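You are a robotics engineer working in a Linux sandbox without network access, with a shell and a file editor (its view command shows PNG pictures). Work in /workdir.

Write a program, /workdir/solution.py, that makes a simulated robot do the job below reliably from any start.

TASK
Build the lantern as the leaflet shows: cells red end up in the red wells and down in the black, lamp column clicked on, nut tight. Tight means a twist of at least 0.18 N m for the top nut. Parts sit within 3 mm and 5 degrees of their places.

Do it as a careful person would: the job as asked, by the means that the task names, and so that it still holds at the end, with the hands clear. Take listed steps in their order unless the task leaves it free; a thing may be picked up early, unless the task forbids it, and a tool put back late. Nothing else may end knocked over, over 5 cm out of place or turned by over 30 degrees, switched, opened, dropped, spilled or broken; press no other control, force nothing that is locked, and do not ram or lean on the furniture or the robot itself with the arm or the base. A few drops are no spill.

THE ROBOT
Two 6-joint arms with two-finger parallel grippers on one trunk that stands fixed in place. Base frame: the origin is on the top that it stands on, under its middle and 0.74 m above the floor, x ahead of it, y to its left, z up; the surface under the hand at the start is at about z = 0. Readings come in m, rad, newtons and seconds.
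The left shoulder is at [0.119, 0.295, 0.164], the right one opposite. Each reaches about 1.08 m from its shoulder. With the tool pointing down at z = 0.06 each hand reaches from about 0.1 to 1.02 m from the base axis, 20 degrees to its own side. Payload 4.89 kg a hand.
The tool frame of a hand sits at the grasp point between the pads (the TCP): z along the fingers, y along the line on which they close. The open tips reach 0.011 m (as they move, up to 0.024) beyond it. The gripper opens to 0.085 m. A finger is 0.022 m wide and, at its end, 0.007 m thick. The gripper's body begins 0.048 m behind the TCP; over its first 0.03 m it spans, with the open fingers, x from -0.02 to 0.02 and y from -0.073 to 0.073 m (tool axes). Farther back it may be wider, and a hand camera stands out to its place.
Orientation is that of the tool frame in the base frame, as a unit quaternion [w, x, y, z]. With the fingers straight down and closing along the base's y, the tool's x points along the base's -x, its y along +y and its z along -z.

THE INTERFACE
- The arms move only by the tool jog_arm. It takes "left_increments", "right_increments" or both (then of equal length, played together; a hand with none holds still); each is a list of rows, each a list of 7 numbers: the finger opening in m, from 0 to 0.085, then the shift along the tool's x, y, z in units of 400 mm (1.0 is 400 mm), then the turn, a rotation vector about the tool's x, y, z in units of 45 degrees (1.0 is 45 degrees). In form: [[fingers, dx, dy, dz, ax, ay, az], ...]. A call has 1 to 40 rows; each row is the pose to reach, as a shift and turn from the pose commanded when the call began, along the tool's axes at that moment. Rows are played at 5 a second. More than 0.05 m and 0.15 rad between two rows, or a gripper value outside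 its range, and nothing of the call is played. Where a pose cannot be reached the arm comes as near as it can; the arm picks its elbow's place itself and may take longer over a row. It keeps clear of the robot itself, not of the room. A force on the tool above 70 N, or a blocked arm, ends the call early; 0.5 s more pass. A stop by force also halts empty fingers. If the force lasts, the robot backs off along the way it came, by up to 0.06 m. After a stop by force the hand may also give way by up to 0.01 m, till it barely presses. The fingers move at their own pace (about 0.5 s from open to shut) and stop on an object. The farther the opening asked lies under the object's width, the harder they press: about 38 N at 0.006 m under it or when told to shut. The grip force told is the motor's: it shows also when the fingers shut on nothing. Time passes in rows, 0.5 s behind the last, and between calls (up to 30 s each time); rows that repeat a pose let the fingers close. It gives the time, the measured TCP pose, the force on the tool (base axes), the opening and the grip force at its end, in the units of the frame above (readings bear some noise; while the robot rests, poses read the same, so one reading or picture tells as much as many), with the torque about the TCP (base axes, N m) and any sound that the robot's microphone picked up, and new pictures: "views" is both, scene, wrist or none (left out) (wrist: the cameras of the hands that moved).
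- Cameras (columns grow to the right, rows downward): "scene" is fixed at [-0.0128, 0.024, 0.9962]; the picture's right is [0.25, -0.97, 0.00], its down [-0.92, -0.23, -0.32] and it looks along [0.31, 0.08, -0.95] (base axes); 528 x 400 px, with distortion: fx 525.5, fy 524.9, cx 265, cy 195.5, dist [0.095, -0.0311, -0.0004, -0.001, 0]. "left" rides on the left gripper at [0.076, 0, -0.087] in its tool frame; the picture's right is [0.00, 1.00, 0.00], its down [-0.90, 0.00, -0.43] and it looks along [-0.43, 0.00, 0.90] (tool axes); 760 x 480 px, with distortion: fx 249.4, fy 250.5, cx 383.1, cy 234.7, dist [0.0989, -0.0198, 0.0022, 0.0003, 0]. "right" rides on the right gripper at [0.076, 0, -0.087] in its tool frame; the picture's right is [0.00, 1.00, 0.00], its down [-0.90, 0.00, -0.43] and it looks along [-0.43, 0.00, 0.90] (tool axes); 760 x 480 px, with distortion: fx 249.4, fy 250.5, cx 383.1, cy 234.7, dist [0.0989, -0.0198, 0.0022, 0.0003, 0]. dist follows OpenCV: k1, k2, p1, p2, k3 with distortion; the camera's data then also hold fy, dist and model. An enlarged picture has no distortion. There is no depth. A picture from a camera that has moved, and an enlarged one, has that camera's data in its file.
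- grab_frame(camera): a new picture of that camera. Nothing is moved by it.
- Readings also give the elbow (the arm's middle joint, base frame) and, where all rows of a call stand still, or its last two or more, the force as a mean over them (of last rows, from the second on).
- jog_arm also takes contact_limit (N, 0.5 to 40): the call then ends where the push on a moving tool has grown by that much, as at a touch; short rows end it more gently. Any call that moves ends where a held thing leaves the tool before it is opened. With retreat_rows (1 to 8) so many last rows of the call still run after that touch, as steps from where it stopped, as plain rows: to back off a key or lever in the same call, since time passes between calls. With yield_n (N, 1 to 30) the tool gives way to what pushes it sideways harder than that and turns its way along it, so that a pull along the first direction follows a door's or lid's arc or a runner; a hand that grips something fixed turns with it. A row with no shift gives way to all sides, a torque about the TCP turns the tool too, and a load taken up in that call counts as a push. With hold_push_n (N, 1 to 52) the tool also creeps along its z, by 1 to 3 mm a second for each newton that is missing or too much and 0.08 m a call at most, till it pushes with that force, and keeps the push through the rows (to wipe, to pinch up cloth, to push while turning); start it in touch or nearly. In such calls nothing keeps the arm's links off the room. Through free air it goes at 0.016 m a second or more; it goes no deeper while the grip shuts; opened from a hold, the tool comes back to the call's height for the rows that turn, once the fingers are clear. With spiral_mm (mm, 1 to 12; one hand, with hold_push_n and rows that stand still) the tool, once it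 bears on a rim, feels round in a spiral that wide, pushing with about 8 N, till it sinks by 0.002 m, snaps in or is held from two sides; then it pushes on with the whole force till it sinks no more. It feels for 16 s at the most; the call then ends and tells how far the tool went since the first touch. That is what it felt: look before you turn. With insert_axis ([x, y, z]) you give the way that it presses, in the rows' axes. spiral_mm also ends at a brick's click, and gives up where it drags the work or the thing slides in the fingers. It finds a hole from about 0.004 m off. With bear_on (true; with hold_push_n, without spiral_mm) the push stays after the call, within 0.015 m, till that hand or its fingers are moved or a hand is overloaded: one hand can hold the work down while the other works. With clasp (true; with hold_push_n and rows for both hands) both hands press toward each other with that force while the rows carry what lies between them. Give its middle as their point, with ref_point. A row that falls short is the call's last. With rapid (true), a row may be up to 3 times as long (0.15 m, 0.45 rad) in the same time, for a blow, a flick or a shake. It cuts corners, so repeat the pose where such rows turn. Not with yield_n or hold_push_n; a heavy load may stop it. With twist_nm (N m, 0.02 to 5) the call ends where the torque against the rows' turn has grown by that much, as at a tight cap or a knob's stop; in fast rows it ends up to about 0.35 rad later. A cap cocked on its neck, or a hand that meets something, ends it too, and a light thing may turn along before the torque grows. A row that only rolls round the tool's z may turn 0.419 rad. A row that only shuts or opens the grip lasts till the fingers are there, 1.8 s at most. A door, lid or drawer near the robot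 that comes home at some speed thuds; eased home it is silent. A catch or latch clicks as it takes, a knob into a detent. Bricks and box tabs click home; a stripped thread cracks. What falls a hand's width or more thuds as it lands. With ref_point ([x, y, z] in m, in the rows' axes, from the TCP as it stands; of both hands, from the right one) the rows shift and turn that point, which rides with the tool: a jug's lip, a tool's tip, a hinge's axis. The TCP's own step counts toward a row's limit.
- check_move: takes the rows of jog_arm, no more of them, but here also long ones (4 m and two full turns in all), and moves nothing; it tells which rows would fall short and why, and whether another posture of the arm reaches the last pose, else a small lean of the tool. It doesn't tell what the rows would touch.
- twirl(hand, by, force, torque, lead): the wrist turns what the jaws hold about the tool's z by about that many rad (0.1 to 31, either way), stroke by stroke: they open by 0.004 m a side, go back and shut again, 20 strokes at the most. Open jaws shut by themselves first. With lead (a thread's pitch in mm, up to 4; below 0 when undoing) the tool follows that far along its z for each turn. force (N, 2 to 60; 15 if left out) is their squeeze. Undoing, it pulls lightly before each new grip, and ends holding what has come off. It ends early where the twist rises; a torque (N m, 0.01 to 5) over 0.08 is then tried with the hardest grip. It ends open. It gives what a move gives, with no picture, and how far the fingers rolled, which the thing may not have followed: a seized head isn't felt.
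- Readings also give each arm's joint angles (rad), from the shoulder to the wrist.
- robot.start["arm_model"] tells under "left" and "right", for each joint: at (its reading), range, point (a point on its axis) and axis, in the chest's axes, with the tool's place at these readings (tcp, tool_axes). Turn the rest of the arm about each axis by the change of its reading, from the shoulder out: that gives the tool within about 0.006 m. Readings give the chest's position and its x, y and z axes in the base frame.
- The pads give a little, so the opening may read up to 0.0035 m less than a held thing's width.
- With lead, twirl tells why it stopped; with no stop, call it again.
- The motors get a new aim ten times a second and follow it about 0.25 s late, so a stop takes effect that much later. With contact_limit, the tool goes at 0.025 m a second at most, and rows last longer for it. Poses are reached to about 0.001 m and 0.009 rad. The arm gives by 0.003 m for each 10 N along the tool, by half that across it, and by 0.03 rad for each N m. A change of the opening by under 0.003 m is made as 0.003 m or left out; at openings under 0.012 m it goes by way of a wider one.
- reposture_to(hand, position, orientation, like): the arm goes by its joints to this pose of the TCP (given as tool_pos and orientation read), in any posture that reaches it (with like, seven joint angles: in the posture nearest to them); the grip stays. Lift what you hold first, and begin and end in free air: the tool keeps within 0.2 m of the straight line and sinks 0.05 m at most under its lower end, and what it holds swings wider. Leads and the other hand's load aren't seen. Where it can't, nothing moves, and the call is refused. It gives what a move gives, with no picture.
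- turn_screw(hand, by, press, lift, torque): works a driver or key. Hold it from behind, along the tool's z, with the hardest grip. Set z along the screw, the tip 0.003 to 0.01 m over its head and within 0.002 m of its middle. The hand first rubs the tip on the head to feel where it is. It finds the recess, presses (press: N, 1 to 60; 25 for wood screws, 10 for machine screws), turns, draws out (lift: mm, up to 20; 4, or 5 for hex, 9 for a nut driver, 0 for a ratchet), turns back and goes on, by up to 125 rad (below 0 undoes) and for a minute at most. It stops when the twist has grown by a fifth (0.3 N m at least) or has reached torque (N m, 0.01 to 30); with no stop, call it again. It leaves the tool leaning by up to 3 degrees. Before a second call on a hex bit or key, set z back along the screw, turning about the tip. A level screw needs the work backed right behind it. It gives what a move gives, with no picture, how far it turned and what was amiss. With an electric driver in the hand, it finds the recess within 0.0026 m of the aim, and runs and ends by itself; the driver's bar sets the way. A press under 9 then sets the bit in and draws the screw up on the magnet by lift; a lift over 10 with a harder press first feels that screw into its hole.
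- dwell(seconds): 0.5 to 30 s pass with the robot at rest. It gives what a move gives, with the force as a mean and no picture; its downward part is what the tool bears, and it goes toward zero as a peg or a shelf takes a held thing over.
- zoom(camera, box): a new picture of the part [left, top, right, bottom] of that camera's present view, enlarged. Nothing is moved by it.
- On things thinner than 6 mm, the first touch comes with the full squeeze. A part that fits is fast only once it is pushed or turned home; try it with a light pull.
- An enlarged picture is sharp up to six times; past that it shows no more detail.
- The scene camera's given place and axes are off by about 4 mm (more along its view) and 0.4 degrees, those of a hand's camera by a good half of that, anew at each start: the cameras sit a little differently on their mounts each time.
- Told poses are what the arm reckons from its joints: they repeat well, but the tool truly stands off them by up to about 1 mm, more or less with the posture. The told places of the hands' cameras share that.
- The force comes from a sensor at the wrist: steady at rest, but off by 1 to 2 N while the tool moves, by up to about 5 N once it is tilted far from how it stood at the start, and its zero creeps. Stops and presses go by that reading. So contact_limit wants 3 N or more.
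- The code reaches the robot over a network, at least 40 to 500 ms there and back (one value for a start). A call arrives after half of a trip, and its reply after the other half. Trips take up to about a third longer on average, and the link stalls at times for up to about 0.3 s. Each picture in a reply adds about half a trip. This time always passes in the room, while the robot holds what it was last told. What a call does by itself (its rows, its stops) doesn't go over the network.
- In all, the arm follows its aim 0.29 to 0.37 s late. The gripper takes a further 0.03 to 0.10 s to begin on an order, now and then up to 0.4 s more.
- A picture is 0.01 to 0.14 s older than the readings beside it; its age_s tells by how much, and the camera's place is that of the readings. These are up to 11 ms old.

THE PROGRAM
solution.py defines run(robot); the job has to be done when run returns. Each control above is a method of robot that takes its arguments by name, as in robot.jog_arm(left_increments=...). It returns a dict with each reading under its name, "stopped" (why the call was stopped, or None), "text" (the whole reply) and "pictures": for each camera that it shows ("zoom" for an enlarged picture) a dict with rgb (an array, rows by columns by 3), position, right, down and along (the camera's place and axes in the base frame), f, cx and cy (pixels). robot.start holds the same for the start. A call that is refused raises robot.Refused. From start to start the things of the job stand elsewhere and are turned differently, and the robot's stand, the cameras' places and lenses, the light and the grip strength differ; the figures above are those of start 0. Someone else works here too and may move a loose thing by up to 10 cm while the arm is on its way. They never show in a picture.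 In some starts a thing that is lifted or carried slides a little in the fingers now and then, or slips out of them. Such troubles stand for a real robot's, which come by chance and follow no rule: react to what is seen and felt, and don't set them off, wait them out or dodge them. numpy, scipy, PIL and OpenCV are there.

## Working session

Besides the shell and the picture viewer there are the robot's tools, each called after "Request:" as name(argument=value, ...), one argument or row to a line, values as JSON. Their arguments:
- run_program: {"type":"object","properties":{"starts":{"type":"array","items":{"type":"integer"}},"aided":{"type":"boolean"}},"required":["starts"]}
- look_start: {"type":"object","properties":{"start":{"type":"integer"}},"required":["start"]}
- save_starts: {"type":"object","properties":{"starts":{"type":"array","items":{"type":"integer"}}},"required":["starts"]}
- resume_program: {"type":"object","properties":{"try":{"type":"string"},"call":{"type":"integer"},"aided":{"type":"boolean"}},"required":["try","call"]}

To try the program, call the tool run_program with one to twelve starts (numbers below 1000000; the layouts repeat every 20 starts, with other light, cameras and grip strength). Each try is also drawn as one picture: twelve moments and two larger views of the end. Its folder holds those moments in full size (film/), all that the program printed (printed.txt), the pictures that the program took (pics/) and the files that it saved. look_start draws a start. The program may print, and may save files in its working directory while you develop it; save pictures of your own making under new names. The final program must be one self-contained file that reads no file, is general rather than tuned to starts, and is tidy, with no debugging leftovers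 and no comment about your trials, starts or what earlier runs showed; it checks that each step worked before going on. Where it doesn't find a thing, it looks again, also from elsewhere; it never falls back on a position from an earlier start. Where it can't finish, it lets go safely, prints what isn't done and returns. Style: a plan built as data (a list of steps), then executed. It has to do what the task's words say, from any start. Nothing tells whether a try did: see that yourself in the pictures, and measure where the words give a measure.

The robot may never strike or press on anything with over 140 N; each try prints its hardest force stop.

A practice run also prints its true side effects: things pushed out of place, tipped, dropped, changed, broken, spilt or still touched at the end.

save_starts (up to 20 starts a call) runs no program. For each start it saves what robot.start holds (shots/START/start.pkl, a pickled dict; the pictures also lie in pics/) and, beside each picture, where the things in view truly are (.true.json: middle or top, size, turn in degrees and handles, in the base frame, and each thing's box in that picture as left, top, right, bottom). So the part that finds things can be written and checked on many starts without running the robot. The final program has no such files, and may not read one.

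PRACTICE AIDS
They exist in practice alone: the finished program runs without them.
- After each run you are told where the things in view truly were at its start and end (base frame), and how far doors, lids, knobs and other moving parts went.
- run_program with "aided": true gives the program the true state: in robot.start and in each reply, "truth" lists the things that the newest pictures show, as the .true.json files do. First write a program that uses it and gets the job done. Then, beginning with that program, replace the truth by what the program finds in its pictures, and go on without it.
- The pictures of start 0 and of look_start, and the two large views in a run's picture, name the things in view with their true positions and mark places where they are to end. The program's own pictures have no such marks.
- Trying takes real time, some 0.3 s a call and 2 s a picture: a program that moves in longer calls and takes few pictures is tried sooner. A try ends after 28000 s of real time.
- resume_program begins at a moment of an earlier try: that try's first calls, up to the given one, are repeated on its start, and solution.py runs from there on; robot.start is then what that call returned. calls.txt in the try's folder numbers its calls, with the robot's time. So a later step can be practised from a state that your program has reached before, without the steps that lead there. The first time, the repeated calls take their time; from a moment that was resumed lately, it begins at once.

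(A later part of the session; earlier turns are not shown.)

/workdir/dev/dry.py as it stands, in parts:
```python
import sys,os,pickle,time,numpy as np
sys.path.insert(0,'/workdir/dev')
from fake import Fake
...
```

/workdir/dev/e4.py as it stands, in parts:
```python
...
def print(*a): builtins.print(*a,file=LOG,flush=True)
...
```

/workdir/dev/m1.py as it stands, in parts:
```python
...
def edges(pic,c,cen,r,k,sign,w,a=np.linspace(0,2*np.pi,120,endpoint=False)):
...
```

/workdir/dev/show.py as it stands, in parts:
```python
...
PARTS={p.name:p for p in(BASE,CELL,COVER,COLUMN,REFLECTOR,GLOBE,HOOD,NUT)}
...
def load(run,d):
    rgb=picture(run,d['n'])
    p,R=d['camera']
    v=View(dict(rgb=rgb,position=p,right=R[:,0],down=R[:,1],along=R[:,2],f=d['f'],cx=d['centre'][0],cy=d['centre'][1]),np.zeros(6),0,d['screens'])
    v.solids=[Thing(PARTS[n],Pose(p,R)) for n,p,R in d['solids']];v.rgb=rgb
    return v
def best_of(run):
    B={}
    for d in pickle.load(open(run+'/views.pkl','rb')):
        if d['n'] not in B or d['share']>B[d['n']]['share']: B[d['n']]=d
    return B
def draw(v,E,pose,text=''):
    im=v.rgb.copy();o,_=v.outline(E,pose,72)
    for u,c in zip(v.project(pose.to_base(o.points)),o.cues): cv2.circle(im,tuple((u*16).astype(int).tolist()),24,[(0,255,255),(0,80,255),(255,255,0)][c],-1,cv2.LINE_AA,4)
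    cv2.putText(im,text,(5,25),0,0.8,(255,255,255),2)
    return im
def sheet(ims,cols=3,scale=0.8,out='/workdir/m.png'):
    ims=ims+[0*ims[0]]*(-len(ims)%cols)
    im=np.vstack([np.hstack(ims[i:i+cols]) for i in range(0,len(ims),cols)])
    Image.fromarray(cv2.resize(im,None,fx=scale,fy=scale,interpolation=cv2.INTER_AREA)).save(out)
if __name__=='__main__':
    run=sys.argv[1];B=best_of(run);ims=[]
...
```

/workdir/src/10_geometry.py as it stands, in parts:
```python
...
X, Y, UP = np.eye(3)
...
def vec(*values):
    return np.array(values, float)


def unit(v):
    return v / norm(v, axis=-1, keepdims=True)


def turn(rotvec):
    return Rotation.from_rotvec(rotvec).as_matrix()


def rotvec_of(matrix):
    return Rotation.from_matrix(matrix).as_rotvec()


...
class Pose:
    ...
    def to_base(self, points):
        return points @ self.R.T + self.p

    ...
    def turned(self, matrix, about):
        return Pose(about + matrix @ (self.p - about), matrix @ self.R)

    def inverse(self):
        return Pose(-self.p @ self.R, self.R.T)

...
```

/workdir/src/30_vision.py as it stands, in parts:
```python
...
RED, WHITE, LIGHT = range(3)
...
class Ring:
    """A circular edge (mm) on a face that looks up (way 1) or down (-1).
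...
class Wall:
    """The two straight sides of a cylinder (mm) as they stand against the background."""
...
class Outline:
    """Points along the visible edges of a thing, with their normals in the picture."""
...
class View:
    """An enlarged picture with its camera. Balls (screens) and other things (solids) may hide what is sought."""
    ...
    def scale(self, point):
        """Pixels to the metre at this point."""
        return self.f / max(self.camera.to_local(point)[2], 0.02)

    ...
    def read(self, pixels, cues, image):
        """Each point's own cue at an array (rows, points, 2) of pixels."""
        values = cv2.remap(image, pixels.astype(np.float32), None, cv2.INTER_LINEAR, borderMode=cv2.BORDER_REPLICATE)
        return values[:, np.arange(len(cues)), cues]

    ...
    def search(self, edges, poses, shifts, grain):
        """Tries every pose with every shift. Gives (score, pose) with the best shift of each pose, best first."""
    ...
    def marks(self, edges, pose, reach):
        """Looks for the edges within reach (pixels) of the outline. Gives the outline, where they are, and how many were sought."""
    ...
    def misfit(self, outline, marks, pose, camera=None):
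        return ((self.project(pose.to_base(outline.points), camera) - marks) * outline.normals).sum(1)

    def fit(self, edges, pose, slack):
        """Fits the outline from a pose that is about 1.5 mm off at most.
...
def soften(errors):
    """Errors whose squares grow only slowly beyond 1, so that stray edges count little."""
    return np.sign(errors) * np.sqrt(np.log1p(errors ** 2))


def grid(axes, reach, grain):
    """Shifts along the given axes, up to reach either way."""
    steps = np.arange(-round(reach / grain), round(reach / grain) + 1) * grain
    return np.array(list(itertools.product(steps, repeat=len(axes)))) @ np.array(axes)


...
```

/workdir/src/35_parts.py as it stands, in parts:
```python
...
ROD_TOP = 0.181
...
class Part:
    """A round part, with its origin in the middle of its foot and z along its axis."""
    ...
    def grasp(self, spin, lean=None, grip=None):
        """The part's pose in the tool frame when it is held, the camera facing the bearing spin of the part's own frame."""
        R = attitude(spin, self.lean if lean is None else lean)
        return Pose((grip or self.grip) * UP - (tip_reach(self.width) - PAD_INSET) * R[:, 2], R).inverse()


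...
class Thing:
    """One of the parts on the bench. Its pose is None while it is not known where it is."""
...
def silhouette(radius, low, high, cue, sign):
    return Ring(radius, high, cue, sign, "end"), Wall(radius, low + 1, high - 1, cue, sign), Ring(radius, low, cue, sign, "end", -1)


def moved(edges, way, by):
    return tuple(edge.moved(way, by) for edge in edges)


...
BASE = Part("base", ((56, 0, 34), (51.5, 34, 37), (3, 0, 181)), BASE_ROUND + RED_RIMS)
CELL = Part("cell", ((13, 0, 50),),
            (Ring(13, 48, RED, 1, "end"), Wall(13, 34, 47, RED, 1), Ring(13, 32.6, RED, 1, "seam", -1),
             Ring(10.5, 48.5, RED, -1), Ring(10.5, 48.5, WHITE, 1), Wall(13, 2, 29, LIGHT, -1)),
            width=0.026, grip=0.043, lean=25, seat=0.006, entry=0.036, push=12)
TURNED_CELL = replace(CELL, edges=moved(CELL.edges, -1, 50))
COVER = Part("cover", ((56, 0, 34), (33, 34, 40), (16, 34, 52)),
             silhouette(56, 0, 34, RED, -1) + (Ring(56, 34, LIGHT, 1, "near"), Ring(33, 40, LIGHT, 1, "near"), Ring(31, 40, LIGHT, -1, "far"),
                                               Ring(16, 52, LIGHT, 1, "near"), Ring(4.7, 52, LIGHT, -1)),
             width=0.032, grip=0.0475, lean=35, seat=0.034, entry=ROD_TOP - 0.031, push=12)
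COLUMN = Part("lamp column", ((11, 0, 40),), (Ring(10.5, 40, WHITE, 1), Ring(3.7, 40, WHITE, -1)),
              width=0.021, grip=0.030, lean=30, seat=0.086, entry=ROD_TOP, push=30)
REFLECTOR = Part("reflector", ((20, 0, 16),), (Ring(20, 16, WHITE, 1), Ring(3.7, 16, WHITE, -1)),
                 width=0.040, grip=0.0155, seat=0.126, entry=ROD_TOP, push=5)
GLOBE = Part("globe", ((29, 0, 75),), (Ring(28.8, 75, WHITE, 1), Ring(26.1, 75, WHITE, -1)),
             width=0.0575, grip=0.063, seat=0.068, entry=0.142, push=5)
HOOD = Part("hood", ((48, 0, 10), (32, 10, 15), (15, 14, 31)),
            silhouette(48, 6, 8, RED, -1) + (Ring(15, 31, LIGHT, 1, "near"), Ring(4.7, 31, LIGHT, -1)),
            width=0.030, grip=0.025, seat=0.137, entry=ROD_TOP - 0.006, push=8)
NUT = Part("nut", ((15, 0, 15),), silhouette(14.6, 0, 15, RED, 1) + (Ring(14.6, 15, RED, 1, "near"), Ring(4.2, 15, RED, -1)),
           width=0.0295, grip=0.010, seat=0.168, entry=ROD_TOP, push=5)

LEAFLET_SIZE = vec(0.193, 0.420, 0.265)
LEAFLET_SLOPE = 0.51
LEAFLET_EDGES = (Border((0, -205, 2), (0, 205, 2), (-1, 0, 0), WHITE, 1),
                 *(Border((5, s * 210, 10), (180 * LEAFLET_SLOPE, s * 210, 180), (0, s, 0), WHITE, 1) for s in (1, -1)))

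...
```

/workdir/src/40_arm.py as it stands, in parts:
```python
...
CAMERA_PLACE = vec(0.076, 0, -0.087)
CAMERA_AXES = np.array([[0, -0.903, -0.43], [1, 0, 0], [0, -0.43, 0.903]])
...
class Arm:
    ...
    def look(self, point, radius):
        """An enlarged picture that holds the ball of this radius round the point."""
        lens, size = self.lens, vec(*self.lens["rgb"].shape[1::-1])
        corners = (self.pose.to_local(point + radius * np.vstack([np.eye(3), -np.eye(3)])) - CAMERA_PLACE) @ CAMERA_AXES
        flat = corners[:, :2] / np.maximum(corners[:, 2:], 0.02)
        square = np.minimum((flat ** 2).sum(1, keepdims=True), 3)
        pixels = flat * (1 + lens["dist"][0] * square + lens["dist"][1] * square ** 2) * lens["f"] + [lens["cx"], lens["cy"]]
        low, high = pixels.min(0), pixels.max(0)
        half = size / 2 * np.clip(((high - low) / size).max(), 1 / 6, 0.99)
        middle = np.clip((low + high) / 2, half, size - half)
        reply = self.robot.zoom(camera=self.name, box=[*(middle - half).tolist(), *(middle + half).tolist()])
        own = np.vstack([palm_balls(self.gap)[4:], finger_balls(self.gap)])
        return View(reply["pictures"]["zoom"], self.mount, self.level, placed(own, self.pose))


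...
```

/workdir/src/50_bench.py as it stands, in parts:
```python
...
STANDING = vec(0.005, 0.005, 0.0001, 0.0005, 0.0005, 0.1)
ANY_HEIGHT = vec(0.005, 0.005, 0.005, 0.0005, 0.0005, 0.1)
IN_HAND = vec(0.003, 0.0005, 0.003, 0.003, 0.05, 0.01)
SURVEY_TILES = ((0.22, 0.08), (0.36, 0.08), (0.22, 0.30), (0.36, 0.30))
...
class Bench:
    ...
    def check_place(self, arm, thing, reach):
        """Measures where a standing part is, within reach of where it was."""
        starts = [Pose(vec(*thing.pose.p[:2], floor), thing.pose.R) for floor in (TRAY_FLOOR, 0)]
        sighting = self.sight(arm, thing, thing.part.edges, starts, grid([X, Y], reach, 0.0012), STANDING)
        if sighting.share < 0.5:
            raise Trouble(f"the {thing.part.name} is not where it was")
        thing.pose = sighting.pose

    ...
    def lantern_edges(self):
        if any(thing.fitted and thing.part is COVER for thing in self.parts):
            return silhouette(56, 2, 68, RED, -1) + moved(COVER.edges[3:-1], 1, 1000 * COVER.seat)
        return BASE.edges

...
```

View /workdir/m.png

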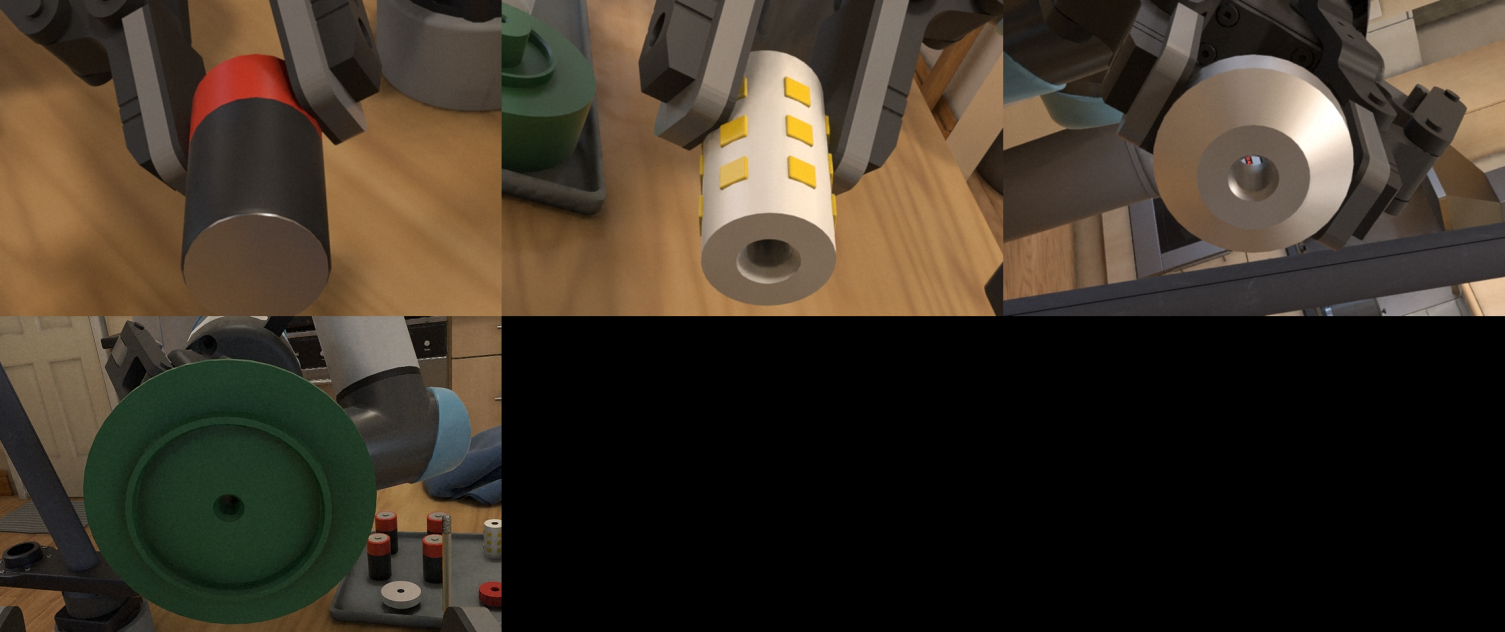

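```bash
cd /workdir && cat > dev/dims.py <<'E'
import sys;sys.path.insert(0,'/workdir/dev')
from show import *
np.set_printoptions(precision=2,suppress=True,linewidth=200)
D=pickle.load(open('/workdir/runs/011_start15/D.pkl','rb'))
def mk(d):
    p,R=d['camera']
    v=View(dict(rgb=d['rgb'],position=p,right=R[:,0],down=R[:,1],along=R[:,2],f=d['f'],cx=d['centre'][0],cy=d['centre'][1]),np.zeros(6),0,d['screens'])
    v.solids=[Thing(PARTS[n],Pose(p,R)) for n,p,R in d['solids']];v.rgb=d['rgb'];return v
def bundle(name,rings,fixed_top=None,reaches=(2,1.2,0.8,0.5,0.35,0.35)):
    ds=[d for d in D if d['part']==name and d['tag']=='stand'];V=[mk(d) for d in ds];p0=ds[0]['pose'][0]*[1,1,0]+0.006*UP
    x=np.r_[[v for r in rings for v in(r.radius,r.height)],np.zeros(3+3*len(V))];x0=x.copy();n=2*len(rings)
    pose=lambda x,i:Pose(p0+(x[n:n+3]*[1,1,0]+x[n+3+3*i:n+6+3*i])/1000,np.eye(3))
    for reach in reaches:
        R=[replace(r,radius=x[2*k],height=x[2*k+1]) for k,r in enumerate(rings)]
        M=[[v.marks((r,),pose(x,i),max(2.5,reach/1000*v.scale(p0))) for r in R] for i,v in enumerate(V)]
        def res(y,split=False):
            out=[]
            for i,v in enumerate(V):
                for k,(o,m,_) in enumerate(M[i]):
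                    pts=o.points*[y[2*k]/R[k].radius,y[2*k]/R[k].radius,0]+y[2*k+1]/1000*UP
                    out.append(v.misfit(Outline(pts,o.normals,o.cues,o.signs),m,pose(y,i))/v.scale(p0)*1000 if len(m) else np.zeros(0))
            if split: return out
            return np.r_[0.3*soften(np.concatenate(out)/(reach/4)),y[n+3:]/0.25,(y[:n]-x0[:n])/2]
        x=least_squares(res,x).x
    out=res(x,True);print(name,'xy',p0[:2]*1000+x[n:n+2],'view offs',x[n+3:].reshape(-1,3).T.round(1).tolist())
    for k,r in enumerate(rings):
        print(f"   {r.arc:5}{r.way:2} cue{r.cue} {r.sign:2}  r {r.radius}->{x[2*k]:.2f} h {r.height}->{x[2*k+1]:.2f}  good",' '.join(f"{(abs(out[i*len(rings)+k])<0.15).sum()}/{int(M[i][k][2])}" for i in range(len(V))))
    return [draw(v,R,pose(x,i)) for i,v in enumerate(V)]
if __name__=='__main__':
    ims=[]
    a=bundle('cell',[Ring(13,47.5,RED,1,'end'),Ring(13,32.6,RED,1,'seam',-1),Ring(10.5,48.5,RED,-1),Ring(10.5,48.5,WHITE,1),Ring(13,0.3,LIGHT,-1,'end',-1)]);ims+=[a[2]]
    a=bundle('lamp column',[Ring(10.0,40,WHITE,1),Ring(3.7,40,WHITE,-1),Ring(10,0,WHITE,1,'end',-1)]);ims+=[a[2]]
    a=bundle('reflector',[Ring(20,16,WHITE,1),Ring(3.7,16,WHITE,-1),Ring(20,8,WHITE,1,'end',-1)]);ims+=[a[2]]
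    a=bundle('nut',[Ring(14.6,15,RED,1,'end'),Ring(14.6,15,RED,1,'near'),Ring(14.6,0,RED,1,'end',-1),Ring(4.2,15,RED,-1)]);ims+=[a[2]]
    a=bundle('cover',[Ring(56,34,RED,-1,'end'),Ring(56,0,RED,-1,'end',-1),Ring(56,34,LIGHT,1,'near'),Ring(33,40,LIGHT,1,'near'),Ring(31,40,LIGHT,-1,'far'),Ring(16,52,LIGHT,1,'near'),Ring(4.7,52,LIGHT,-1)]);ims+=[a[0],a[2]]
    a=bundle('hood',[Ring(48,8,RED,-1,'end'),Ring(48,6,RED,-1,'end',-1),Ring(48,8,LIGHT,1,'near'),Ring(15,31,LIGHT,1,'near'),Ring(4.7,31,LIGHT,-1)]);ims+=[a[2]]
    a=bundle('globe',[Ring(28.8,75,WHITE,1),Ring(26.1,75,WHITE,-1),Ring(28.8,0,WHITE,1,'end',-1)]);ims+=[a[0],a[2]]
    sheet(ims,3,0.75)
E
export OMP_NUM_THREADS=1; rm m.png; python3 dev/dims.py
```

```text
cell xy [319.97 175.07] view offs [[-0.3, 0.1, -0.2, 0.4, -0.0, 0.1], [0.3, -0.5, -0.1, 0.0, -0.1, 0.3], [-0.1, -0.1, -0.1, 0.1, 0.0, 0.2]]
   end   1 cue0  1  r 13->12.99 h 47.5->48.11  good 41/41 72/72 37/38 37/38 37/38 14/38
   seam -1 cue0  1  r 13->13.01 h 32.6->33.01  good 31/31 0/0 34/34 34/34 34/34 34/34
   all   1 cue0 -1  r 10.5->10.55 h 48.5->48.93  good 72/72 72/72 72/72 72/72 72/72 72/72
   all   1 cue1  1  r 10.5->10.54 h 48.5->48.98  good 72/72 72/72 72/72 72/72 72/72 72/72
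   end  -1 cue2 -1  r 13->12.98 h 0.3->-0.01  good 13/31 0/0 13/34 5/18 20/34 0/10
lamp column xy [379.96 235.18] view offs [[-0.1, 0.1, -0.3, 0.2, 0.1, -0.0], [0.3, -0.6, 0.1, -0.0, -0.2, 0.4], [-0.0, -0.1, 0.2, 0.0, -0.0, -0.0]]
   all   1 cue1  1  r 10.0->11.08 h 40->40.13  good 71/72 72/72 72/72 72/72 72/72 72/72
   all   1 cue1 -1  r 3.7->3.76 h 40->40.13  good 72/72 72/72 72/72 72/72 72/72 72/72
   end  -1 cue1  1  r 10->11.03 h 0->0.02  good 18/32 0/0 34/34 34/34 17/34 0/10
reflector xy [289.85 119.99] view offs [[-0.2, -0.0, -0.3, 0.2, 0.1, 0.1], [0.3, -0.6, -0.0, 0.2, -0.3, 0.3], [-0.0, -0.2, 0.1, 0.1, -0.0, 0.1]]
   all   1 cue1  1  r 20->20.09 h 16->15.59  good 72/72 72/72 72/72 72/72 72/72 72/72
   all   1 cue1 -1  r 3.7->3.76 h 16->15.60  good 72/72 72/72 72/72 72/72 72/72 72/72
   end  -1 cue1  1  r 20->20.08 h 8->6.98  good 28/29 0/0 32/32 32/32 32/32 31/33
nut xy [379.99 135.11] view offs [[-0.0, -0.1, -0.3, 0.3, 0.1, 0.0], [0.2, -0.5, 0.1, 0.0, -0.1, 0.3], [-0.0, 0.0, 0.1, -0.0, -0.0, -0.0]]
   end   1 cue0  1  r 14.6->14.74 h 15->15.10  good 17/42 33/72 20/39 23/39 22/39 34/38
   near  1 cue0  1  r 14.6->14.91 h 15->15.11  good 14/30 0/0 22/33 20/33 22/33 18/34
   end  -1 cue0  1  r 14.6->14.79 h 0->3.84  good 16/30 0/0 21/33 23/33 23/33 15/34
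   all   1 cue0 -1  r 4.2->4.27 h 15->15.04  good 24/72 36/72 64/72 58/72 69/72 72/72
cover xy [ 287.42 -191.92] view offs [[0.1, 0.2, 0.3, -0.4, -0.1, -0.1], [-0.4, 0.1, 0.1, 0.0, 0.3, -0.1], [-0.1, 0.1, -0.2, 0.2, -0.1, 0.1]]
   end   1 cue0 -1  r 56->56.04 h 34->35.30  good 54/57 61/72 37/46 39/46 25/46 24/44
   end  -1 cue0 -1  r 56->56.02 h 0->1.71  good 0/15 0/0 21/26 12/26 15/26 7/16
   near  1 cue2  1  r 56->55.96 h 34->35.78  good 3/15 0/0 17/26 18/26 17/26 25/29
   near  1 cue2  1  r 33->33.00 h 40->41.69  good 21/25 0/0 26/30 29/30 29/30 30/32
   far   1 cue2 -1  r 31->30.79 h 40->41.51  good 45/46 67/72 30/41 27/41 30/41 24/40
   near  1 cue2  1  r 16->15.98 h 52->53.64  good 24/31 0/0 30/33 30/33 31/33 30/34
   all   1 cue2 -1  r 4.7->3.34 h 52->52.48  good 5/72 33/72 45/72 43/72 43/72 15/72
hood xy [ 411.48 -230.01] view offs [[0.3, 0.1, 0.3, -0.3, -0.4, -0.0], [-0.3, 0.2, -0.3, -0.0, 0.2, 0.1], [0.1, -0.0, -0.2, 0.1, 0.1, 0.0]]
   end   1 cue0 -1  r 48->48.03 h 8->9.32  good 54/54 70/72 40/45 44/45 41/45 34/43
   end  -1 cue0 -1  r 48->47.85 h 6->7.46  good 16/18 0/0 23/27 16/27 15/20 13/22
   near  1 cue2  1  r 48->48.07 h 8->9.78  good 16/17 0/0 22/27 24/27 21/22 19/24
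   near  1 cue2  1  r 15->14.96 h 31->32.61  good 25/31 0/0 29/33 29/33 26/33 30/34
   all   1 cue2 -1  r 4.7->3.40 h 31->31.39  good 18/72 26/72 48/72 50/72 52/72 28/72
globe xy [ 285.58 -314.99] view offs [[0.2, 0.2, 0.2, -0.4, -0.0, -0.1], [-0.3, 0.6, -0.2, -0.1, 0.2, -0.2], [0.0, 0.0, -0.0, 0.0, 0.0, -0.1]]
   all   1 cue1  1  r 28.8->28.91 h 75->75.79  good 66/72 69/72 38/64 38/62 41/61 32/72
   all   1 cue1 -1  r 26.1->26.06 h 75->76.76  good 72/72 66/72 61/68 61/64 43/63 71/72
   end  -1 cue1  1  r 28.8->29.13 h 0->2.61  good 26/27 0/0 16/16 26/31 19/31 11/16
```

View /workdir/m.png

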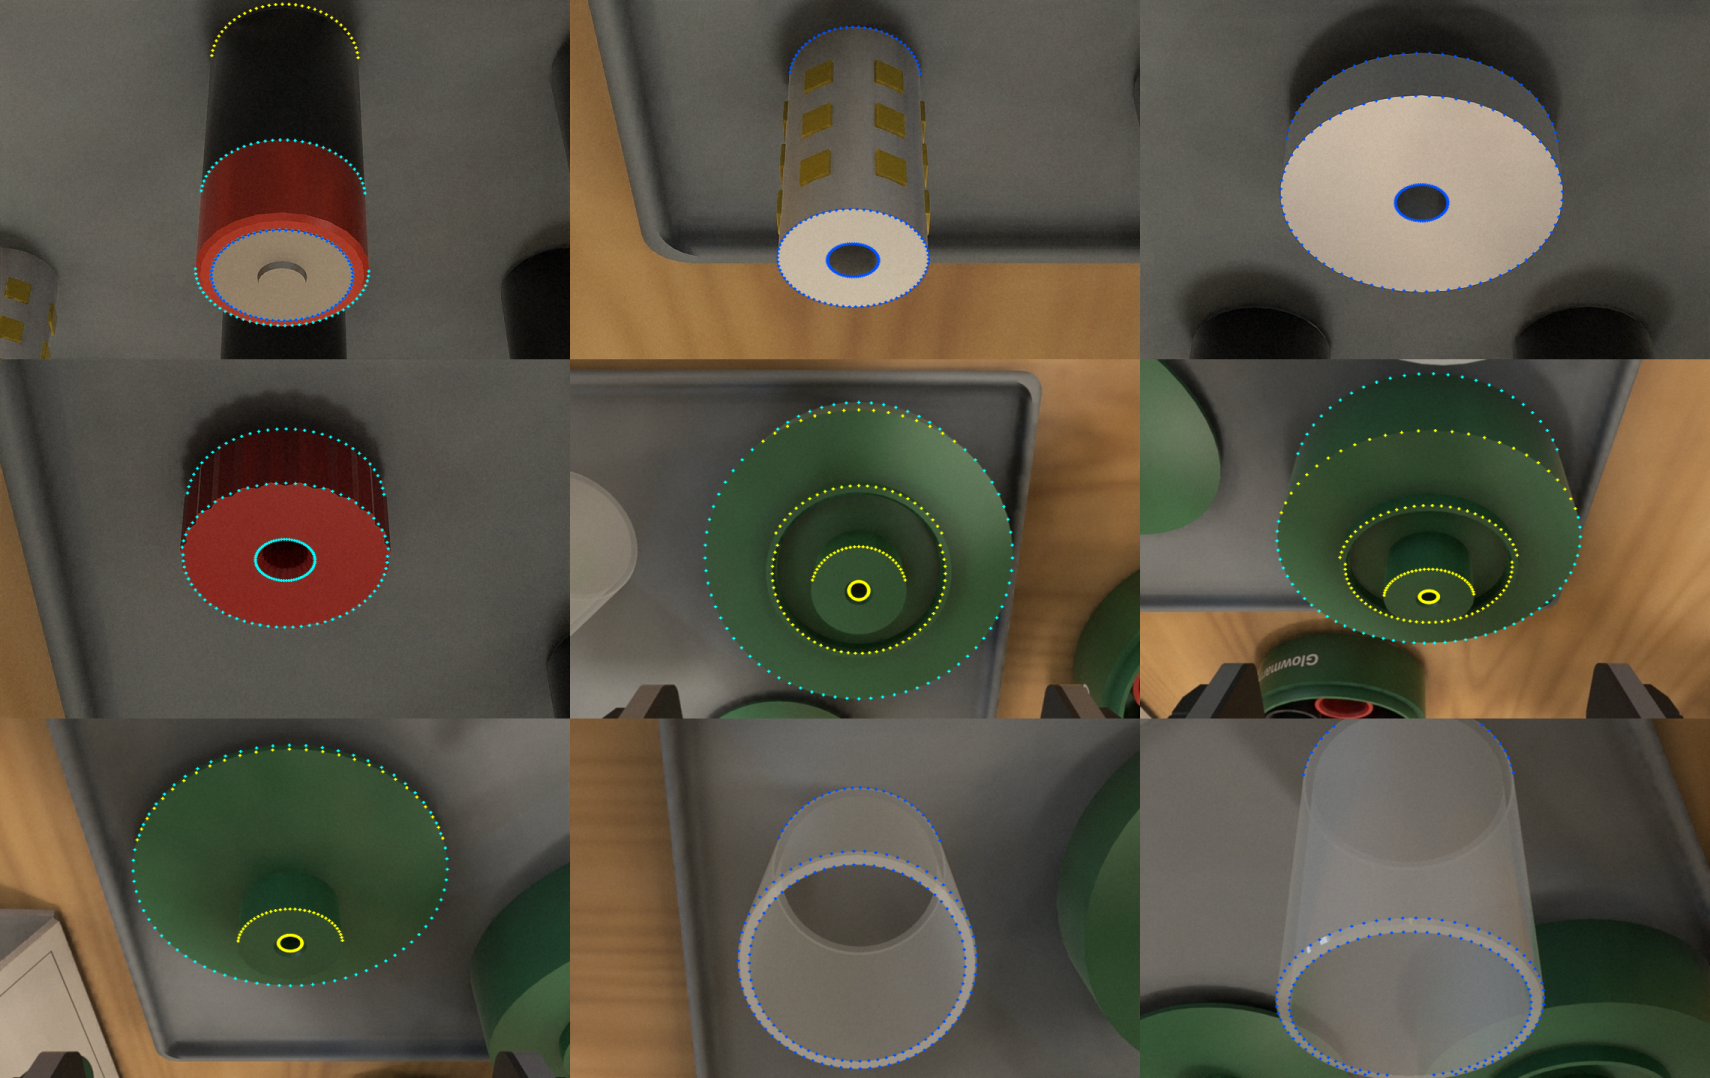

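```bash
cd /workdir && python3 - <<'E'
p='src/35_parts.py';s=open(p).read()
a=s.index('CELL = Part("cell"');b=s.index("LEAFLET_SIZE")
s=s[:a]+'''CELL = Part("cell", ((13, 0, 50),),
            (Ring(13, 48.1, RED, 1, "end"), Wall(13, 34, 47, RED, 1), Ring(13, 33, RED, 1, "seam", -1), Wall(13, 2, 31, LIGHT, -1),
             Ring(10.55, 49, RED, -1), Ring(10.55, 49, WHITE, 1), Ring(13, 0.3, WHITE, 1, "near", -1), Ring(12.8, 0, WHITE, 0, "far", -1)),
            width=0.026, grip=0.043, lean=25, seat=0.006, entry=0.036, push=12)
TURNED_CELL = replace(CELL, edges=moved(CELL.edges, -1, 50))
COVER_RINGS = (Ring(56, 34, LIGHT, 1, "near"), Ring(33, 40, LIGHT, 1, "near"), Ring(30.8, 40, LIGHT, -1, "far"), Ring(16, 52, LIGHT, 1, "near"))
COVER = Part("cover", ((56, 0, 34), (33, 34, 40), (16, 34, 52)),
             silhouette(56, 0, 34, RED, -1) + COVER_RINGS + (Ring(3.4, 50.8, LIGHT, -1, "far"),),
             width=0.032, grip=0.0475, lean=35, seat=0.034, entry=ROD_TOP - 0.031, push=12)
COLUMN = Part("lamp column", ((11, 0, 40),),
              (Ring(11.05, 40, WHITE, 1), Ring(3.75, 40, WHITE, -1), Ring(11.05, 0, WHITE, 0, "end", -1), Wall(11.05, 1, 39, WHITE, 0)),
              width=0.022, grip=0.030, lean=30, seat=0.086, entry=ROD_TOP, push=30)
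REFLECTOR = Part("reflector", ((20, 0, 15.5),), (Ring(20.05, 15.5, WHITE, 1), Ring(3.75, 15.5, WHITE, -1), Ring(20.05, 7, WHITE, 0, "end", -1)),
                 width=0.040, grip=0.015, seat=0.126, entry=ROD_TOP, push=5)
GLOBE = Part("globe", ((29, 0, 75),),
             (Ring(29, 75, WHITE, 1), Ring(26.05, 75, WHITE, -1), Wall(29, 2, 73, WHITE, 1), Ring(29, 0, WHITE, 1, "end", -1)),
             width=0.058, grip=0.063, seat=0.068, entry=0.142, push=5)
HOOD = Part("hood", ((48, 0, 10), (32, 10, 15), (15, 14, 31)),
            (Ring(48, 7.9, RED, -1, "end"), Ring(48, 6, RED, -1, "end", -1), Ring(48, 8, LIGHT, 1, "near"), Ring(15, 31, LIGHT, 1, "near"),
             Ring(3.4, 29.8, LIGHT, -1, "far")),
            width=0.030, grip=0.025, seat=0.137, entry=ROD_TOP - 0.006, push=8)
NUT = Part("nut", ((15, 0, 15),), silhouette(14.75, 3.8, 15, RED, 1) + (Ring(14.85, 15, RED, 1, "near"), Ring(4.25, 15, RED, -1)),
           width=0.0298, grip=0.012, seat=0.168, entry=ROD_TOP, push=5)

'''+s[b:]
open(p,'w').write(s)
p='src/50_bench.py';s=open(p).read()
s=s.replace("moved(COVER.edges[3:-1], 1,","moved(COVER_RINGS, 1,")
s=s.replace("IN_HAND = vec(0.003, 0.0005, 0.003, 0.003, 0.05, 0.01)","IN_HAND = vec(0.002, 0.001, 0.002, 0.003, 0.05, 0.01)")
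s=s.replace("grid([X, Y], reach, 0.0012), STANDING)\n        if sighting.share < 0.5:","grid([X, Y], reach, 0.0012), ANY_HEIGHT)\n        if sighting.share < 0.5:")
open(p,'w').write(s)
p='src/40_arm.py';s=open(p).read()
s=s.replace("point + radius * np.vstack([np.eye(3), -np.eye(3)]))","point + radius * unit(grid([X, Y, UP], 1, 1) + 1e-9))")
open(p,'w').write(s)
E
cat > dev/t4.py <<'E'
import sys;sys.path.insert(0,'/workdir/dev')
from dims import *
ims=[]
for i,d in enumerate(D):
    v=mk(d);P=PARTS[d['part']];pose=Pose(*d['pose'])
    if d['tag']=='stand':
        f=v.search(P.edges,[Pose(vec(*pose.p[:2],z),pose.R) for z in(0.006,0)],grid([X,Y],0.008,0.0012),0.0012)
        S=[v.fit(P.edges,p,ANY_HEIGHT) for _,p in f];s=max(S,key=lambda s:s.share)
        print(i,d['part'],f"{f[0][0]:.2f} {s.share:.2f}",s.pose.p*1000,[(round(t.share,2).item(),round(t.pose.p[2]*1000,1).item()) for t in S])
    else:
        if d['tag']=='under': continue
        s=v.fit(P.edges,pose,IN_HAND);e=pose.inverse()@s.pose
        print('   HELD',i,d['part'],f"{s.share:.2f}",(e.to_base(P.grip*UP)-P.grip*UP)*1000,np.degrees(rotvec_of(e.R)))
        ims.append(draw(v,P.edges,s.pose,str(i)))
run='runs/010_start0';B=best_of(run)
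for n in (55,58,77,80,107,146,117,120,156,159):
    d=B[n];v=load(run,d);P=TURNED_CELL if n in(117,120,156,159) else CELL
    R=Pose(*d['camera']).R@CAMERA_AXES.T;tool=Pose(d['camera'][0]-R@(CAMERA_PLACE+CAMERA_AXES@(vec(0.3,0.74,-1.1) if n not in(107,146) else vec(1.36,1.77,2.39))/1000),R)
    pose=tool@P.grasp(0);pads=pose.to_base(P.grip*UP)
    f=v.search(P.edges,[pose.turned(turn(R[:,1]*np.radians(a)),pads) for a in(0,-6,6,-12,12)],grid(R.T[::2],0.007,0.0012),0.0012)
    o=''
    for sc,p in f[:3]:
        s=v.fit(P.edges,p,IN_HAND);e=pose.inverse()@s.pose;o+=f" | {sc:.2f} {s.share:.2f} {(e.to_base(P.grip*UP)-P.grip*UP)*1000} {np.degrees(rotvec_of(e.R))[1]:.1f}"
    print(n,o)
    if n==117: ims.append(draw(v,P.edges,s.pose,str(n)))
sheet(ims,3,0.66)
E
export OMP_NUM_THREADS=1; python3 dev/t4.py
```

```text
0 cell 0.80 0.95 [319.62 175.42   5.87] [(0.95, 5.9), (0.95, 5.8)]
1 cell 0.89 1.00 [320.09 174.57   5.68] [(1.0, 5.7), (1.0, 5.6)]
2 cell 0.87 1.00 [319.76 175.03   5.82] [(1.0, 5.8), (1.0, 5.8)]
3 cell 0.83 0.96 [320.37 175.     5.96] [(0.95, 6.0), (0.96, 6.0)]
4 cell 0.86 0.97 [319.9  175.01   5.95] [(0.97, 6.0), (0.97, 5.9)]
5 cell 0.68 0.94 [320.13 175.4    6.16] [(0.94, 6.2), (0.93, 6.1)]
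   HELD 6 cell 0.87 [-0.91  0.2   0.1 ] [-0.12 -0.07 -0.  ]
   HELD 8 cell 0.69 [-0.18  0.71 -0.29] [-0.11  0.04  0.  ]
9 lamp column 0.81 0.90 [379.67 235.49   6.54] [(0.9, 6.5), (0.9, 6.4)]
10 lamp column 0.90 1.00 [380.06 234.59   6.19] [(1.0, 6.2), (1.0, 6.1)]
11 lamp column 0.80 0.97 [379.69 235.19   6.41] [(0.97, 6.4), (0.97, 6.3)]
12 lamp column 0.75 1.00 [380.19 235.27   6.21] [(1.0, 6.2), (1.0, 6.2)]
13 lamp column 0.79 0.87 [380.5  234.99   6.48] [(0.87, 6.5), (0.86, 6.4)]
14 lamp column 0.78 0.99 [379.23 235.55   6.38] [(0.99, 6.4), (0.34, 1.2)]
   HELD 15 lamp column 0.78 [-0.17  0.29  0.01] [-0.03 -0.42 -0.  ]
   HELD 17 lamp column 0.25 [-1.01 -0.32 -0.28] [ 0.02  1.68 -0.  ]
18 reflector 0.83 0.98 [289.55 120.31   6.41] [(0.98, 6.4), (0.98, 6.4)]
19 reflector 0.89 1.00 [289.85 119.42   5.93] [(1.0, 5.9), (1.0, 5.9)]
20 reflector 0.87 1.00 [289.59 119.6    6.52] [(1.0, 6.5), (1.0, 6.5)]
21 reflector 0.86 1.00 [290.09 120.68   6.65] [(1.0, 6.7), (1.0, 6.6)]
22 reflector 0.86 0.99 [290.23 119.73   6.35] [(0.99, 6.4), (0.99, 6.4)]
23 reflector 0.82 0.99 [289.55 120.33   6.4 ] [(0.99, 6.4), (0.16, -0.9)]
   HELD 24 reflector 0.97 [0.08 0.21 0.54] [-0.01 -0.19 -0.  ]
   HELD 26 reflector 0.34 [-0.1   0.48  0.54] [-0.   -0.42 -0.  ]
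27 nut 0.82 0.58 [380.25 135.39   4.88] [(0.58, 4.9), (0.56, 4.6)]
28 nut 0.83 0.62 [379.95 134.54   6.63] [(0.62, 6.7), (0.62, 6.6)]
29 nut 0.83 0.82 [379.71 134.91   6.49] [(0.81, 6.6), (0.82, 6.5)]
30 nut 0.80 0.82 [380.29 135.45   6.38] [(0.82, 6.4), (0.78, 6.2)]
31 nut 0.85 0.83 [380.41 135.04   6.39] [(0.83, 6.4), (0.82, 6.2)]
32 nut 0.86 0.93 [380.62 135.48   5.73] [(0.93, 5.7), (0.92, 5.5)]
33 cover 0.67 0.86 [ 287.63 -192.31    7.34] [(0.86, 7.3), (0.85, 7.3)]
34 cover 0.70 0.94 [ 287.57 -191.82    7.63] [(0.94, 7.6), (0.94, 7.6)]
35 cover 0.61 0.88 [ 287.7  -192.      7.57] [(0.88, 7.6), (0.85, 7.2)]
36 cover 0.64 0.87 [ 287.   -192.11    7.62] [(0.86, 7.6), (0.87, 7.6)]
37 cover 0.65 0.87 [ 287.14 -191.62    7.33] [(0.87, 7.3), (0.84, 7.3)]
38 cover 0.52 0.80 [ 287.73 -192.05    7.55] [(0.8, 7.6), (0.1, -0.8)]
39 hood 0.70 0.98 [ 411.82 -230.29    7.55] [(0.98, 7.6), (0.97, 7.5)]
40 hood 0.74 0.80 [ 411.64 -229.76    7.53] [(0.79, 7.5), (0.8, 7.5)]
41 hood 0.70 0.96 [ 411.86 -230.15    7.32] [(0.96, 7.3), (0.95, 7.3)]
42 hood 0.72 0.96 [ 411.17 -230.14    7.63] [(0.95, 7.6), (0.96, 7.6)]
43 hood 0.71 0.95 [ 410.92 -229.92    7.48] [(0.94, 7.5), (0.95, 7.5)]
44 hood 0.64 0.89 [ 411.75 -229.87    7.43] [(0.89, 7.4), (0.14, -0.5)]
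   HELD 45 hood 0.86 [-0.85 -0.58  1.06] [-0.02  0.27  0.  ]
   HELD 47 hood 0.69 [ 2.67 -0.64  0.1 ] [ 0.03 -2.87  0.01]
48 globe 0.77 0.77 [ 285.76 -315.31    7.74] [(0.77, 7.7), (0.77, 7.7)]
49 globe 0.79 0.71 [ 285.77 -314.44    6.6 ] [(0.71, 6.6), (0.67, 6.5)]
50 globe 0.68 0.72 [ 285.85 -315.02    7.55] [(0.72, 7.5), (0.58, 6.5)]
51 globe 0.68 0.70 [ 285.2  -315.62    7.45] [(0.7, 7.5), (0.4, 1.9)]
52 globe 0.55 0.62 [ 285.04 -314.85    7.26] [(0.62, 7.3), (0.35, 0.7)]
53 globe 0.48 0.65 [ 285.85 -315.37    7.53] [(0.65, 7.5), (0.06, 0.0)]
55  | 0.49 0.80 [-1.19 -1.32 -1.06] -0.0 | 0.48 0.80 [-1.3  -1.32 -1.  ] 0.1 | 0.41 0.61 [ 0.5  -1.17 -2.27] -4.1
58  | 0.48 0.69 [ 1.13 -1.23 -2.24] -0.9 | 0.42 0.69 [ 0.85 -1.22 -2.11] -0.7 | 0.39 0.62 [ 0.73 -1.23 -2.41] -4.3
77  | 0.38 0.40 [ 2.76 -0.41 -4.13] -9.2 | 0.37 0.64 [-0.19 -1.39 -1.68] -1.4 | 0.35 0.75 [-3.21 -1.33 -0.16] -0.1
80  | 0.35 0.73 [-3.57 -1.34  0.05] 0.1 | 0.34 0.40 [ 2.61 -0.5  -4.03] -9.1 | 0.33 0.59 [ 1.37 -1.31 -2.44] -1.9
107  | 0.53 0.81 [-0.62 -0.61 -1.88] 0.0 | 0.50 0.81 [-0.65 -0.61 -1.87] 0.1 | 0.41 0.41 [-8.24 -0.35  4.54] -8.0
146  | 0.53 0.79 [-0.25 -0.62 -2.06] 0.4 | 0.49 0.79 [-0.26 -0.62 -2.06] 0.5 | 0.42 0.79 [-0.16 -0.62 -2.11] 0.3
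117  | 0.42 0.45 [-4.85 -0.52 -3.2 ] 1.2 | 0.38 0.45 [-3.95 -0.59 -3.47] 3.5 | 0.33 0.35 [ 1.82 -0.22 -7.97] 10.0
120  | 0.49 0.51 [-4.2  -0.89 -1.33] -1.2 | 0.49 0.45 [-8.59 -0.31  2.03] -4.0 | 0.48 0.38 [ 2.02 -0.61 -6.28] 2.3
156  | 0.46 0.42 [-0.03 -0.65 -6.07] 4.2 | 0.43 0.58 [-4.48 -0.82 -2.46] 0.6 | 0.40 0.35 [ 1.61 -0.51 -6.58] 10.1
159  | 0.44 0.47 [ 1.49 -0.72 -7.41] 4.2 | 0.43 0.44 [-7.32 -0.37 -0.27] -1.2 | 0.38 0.49 [-4.98 -0.33 -2.39] -0.4
```

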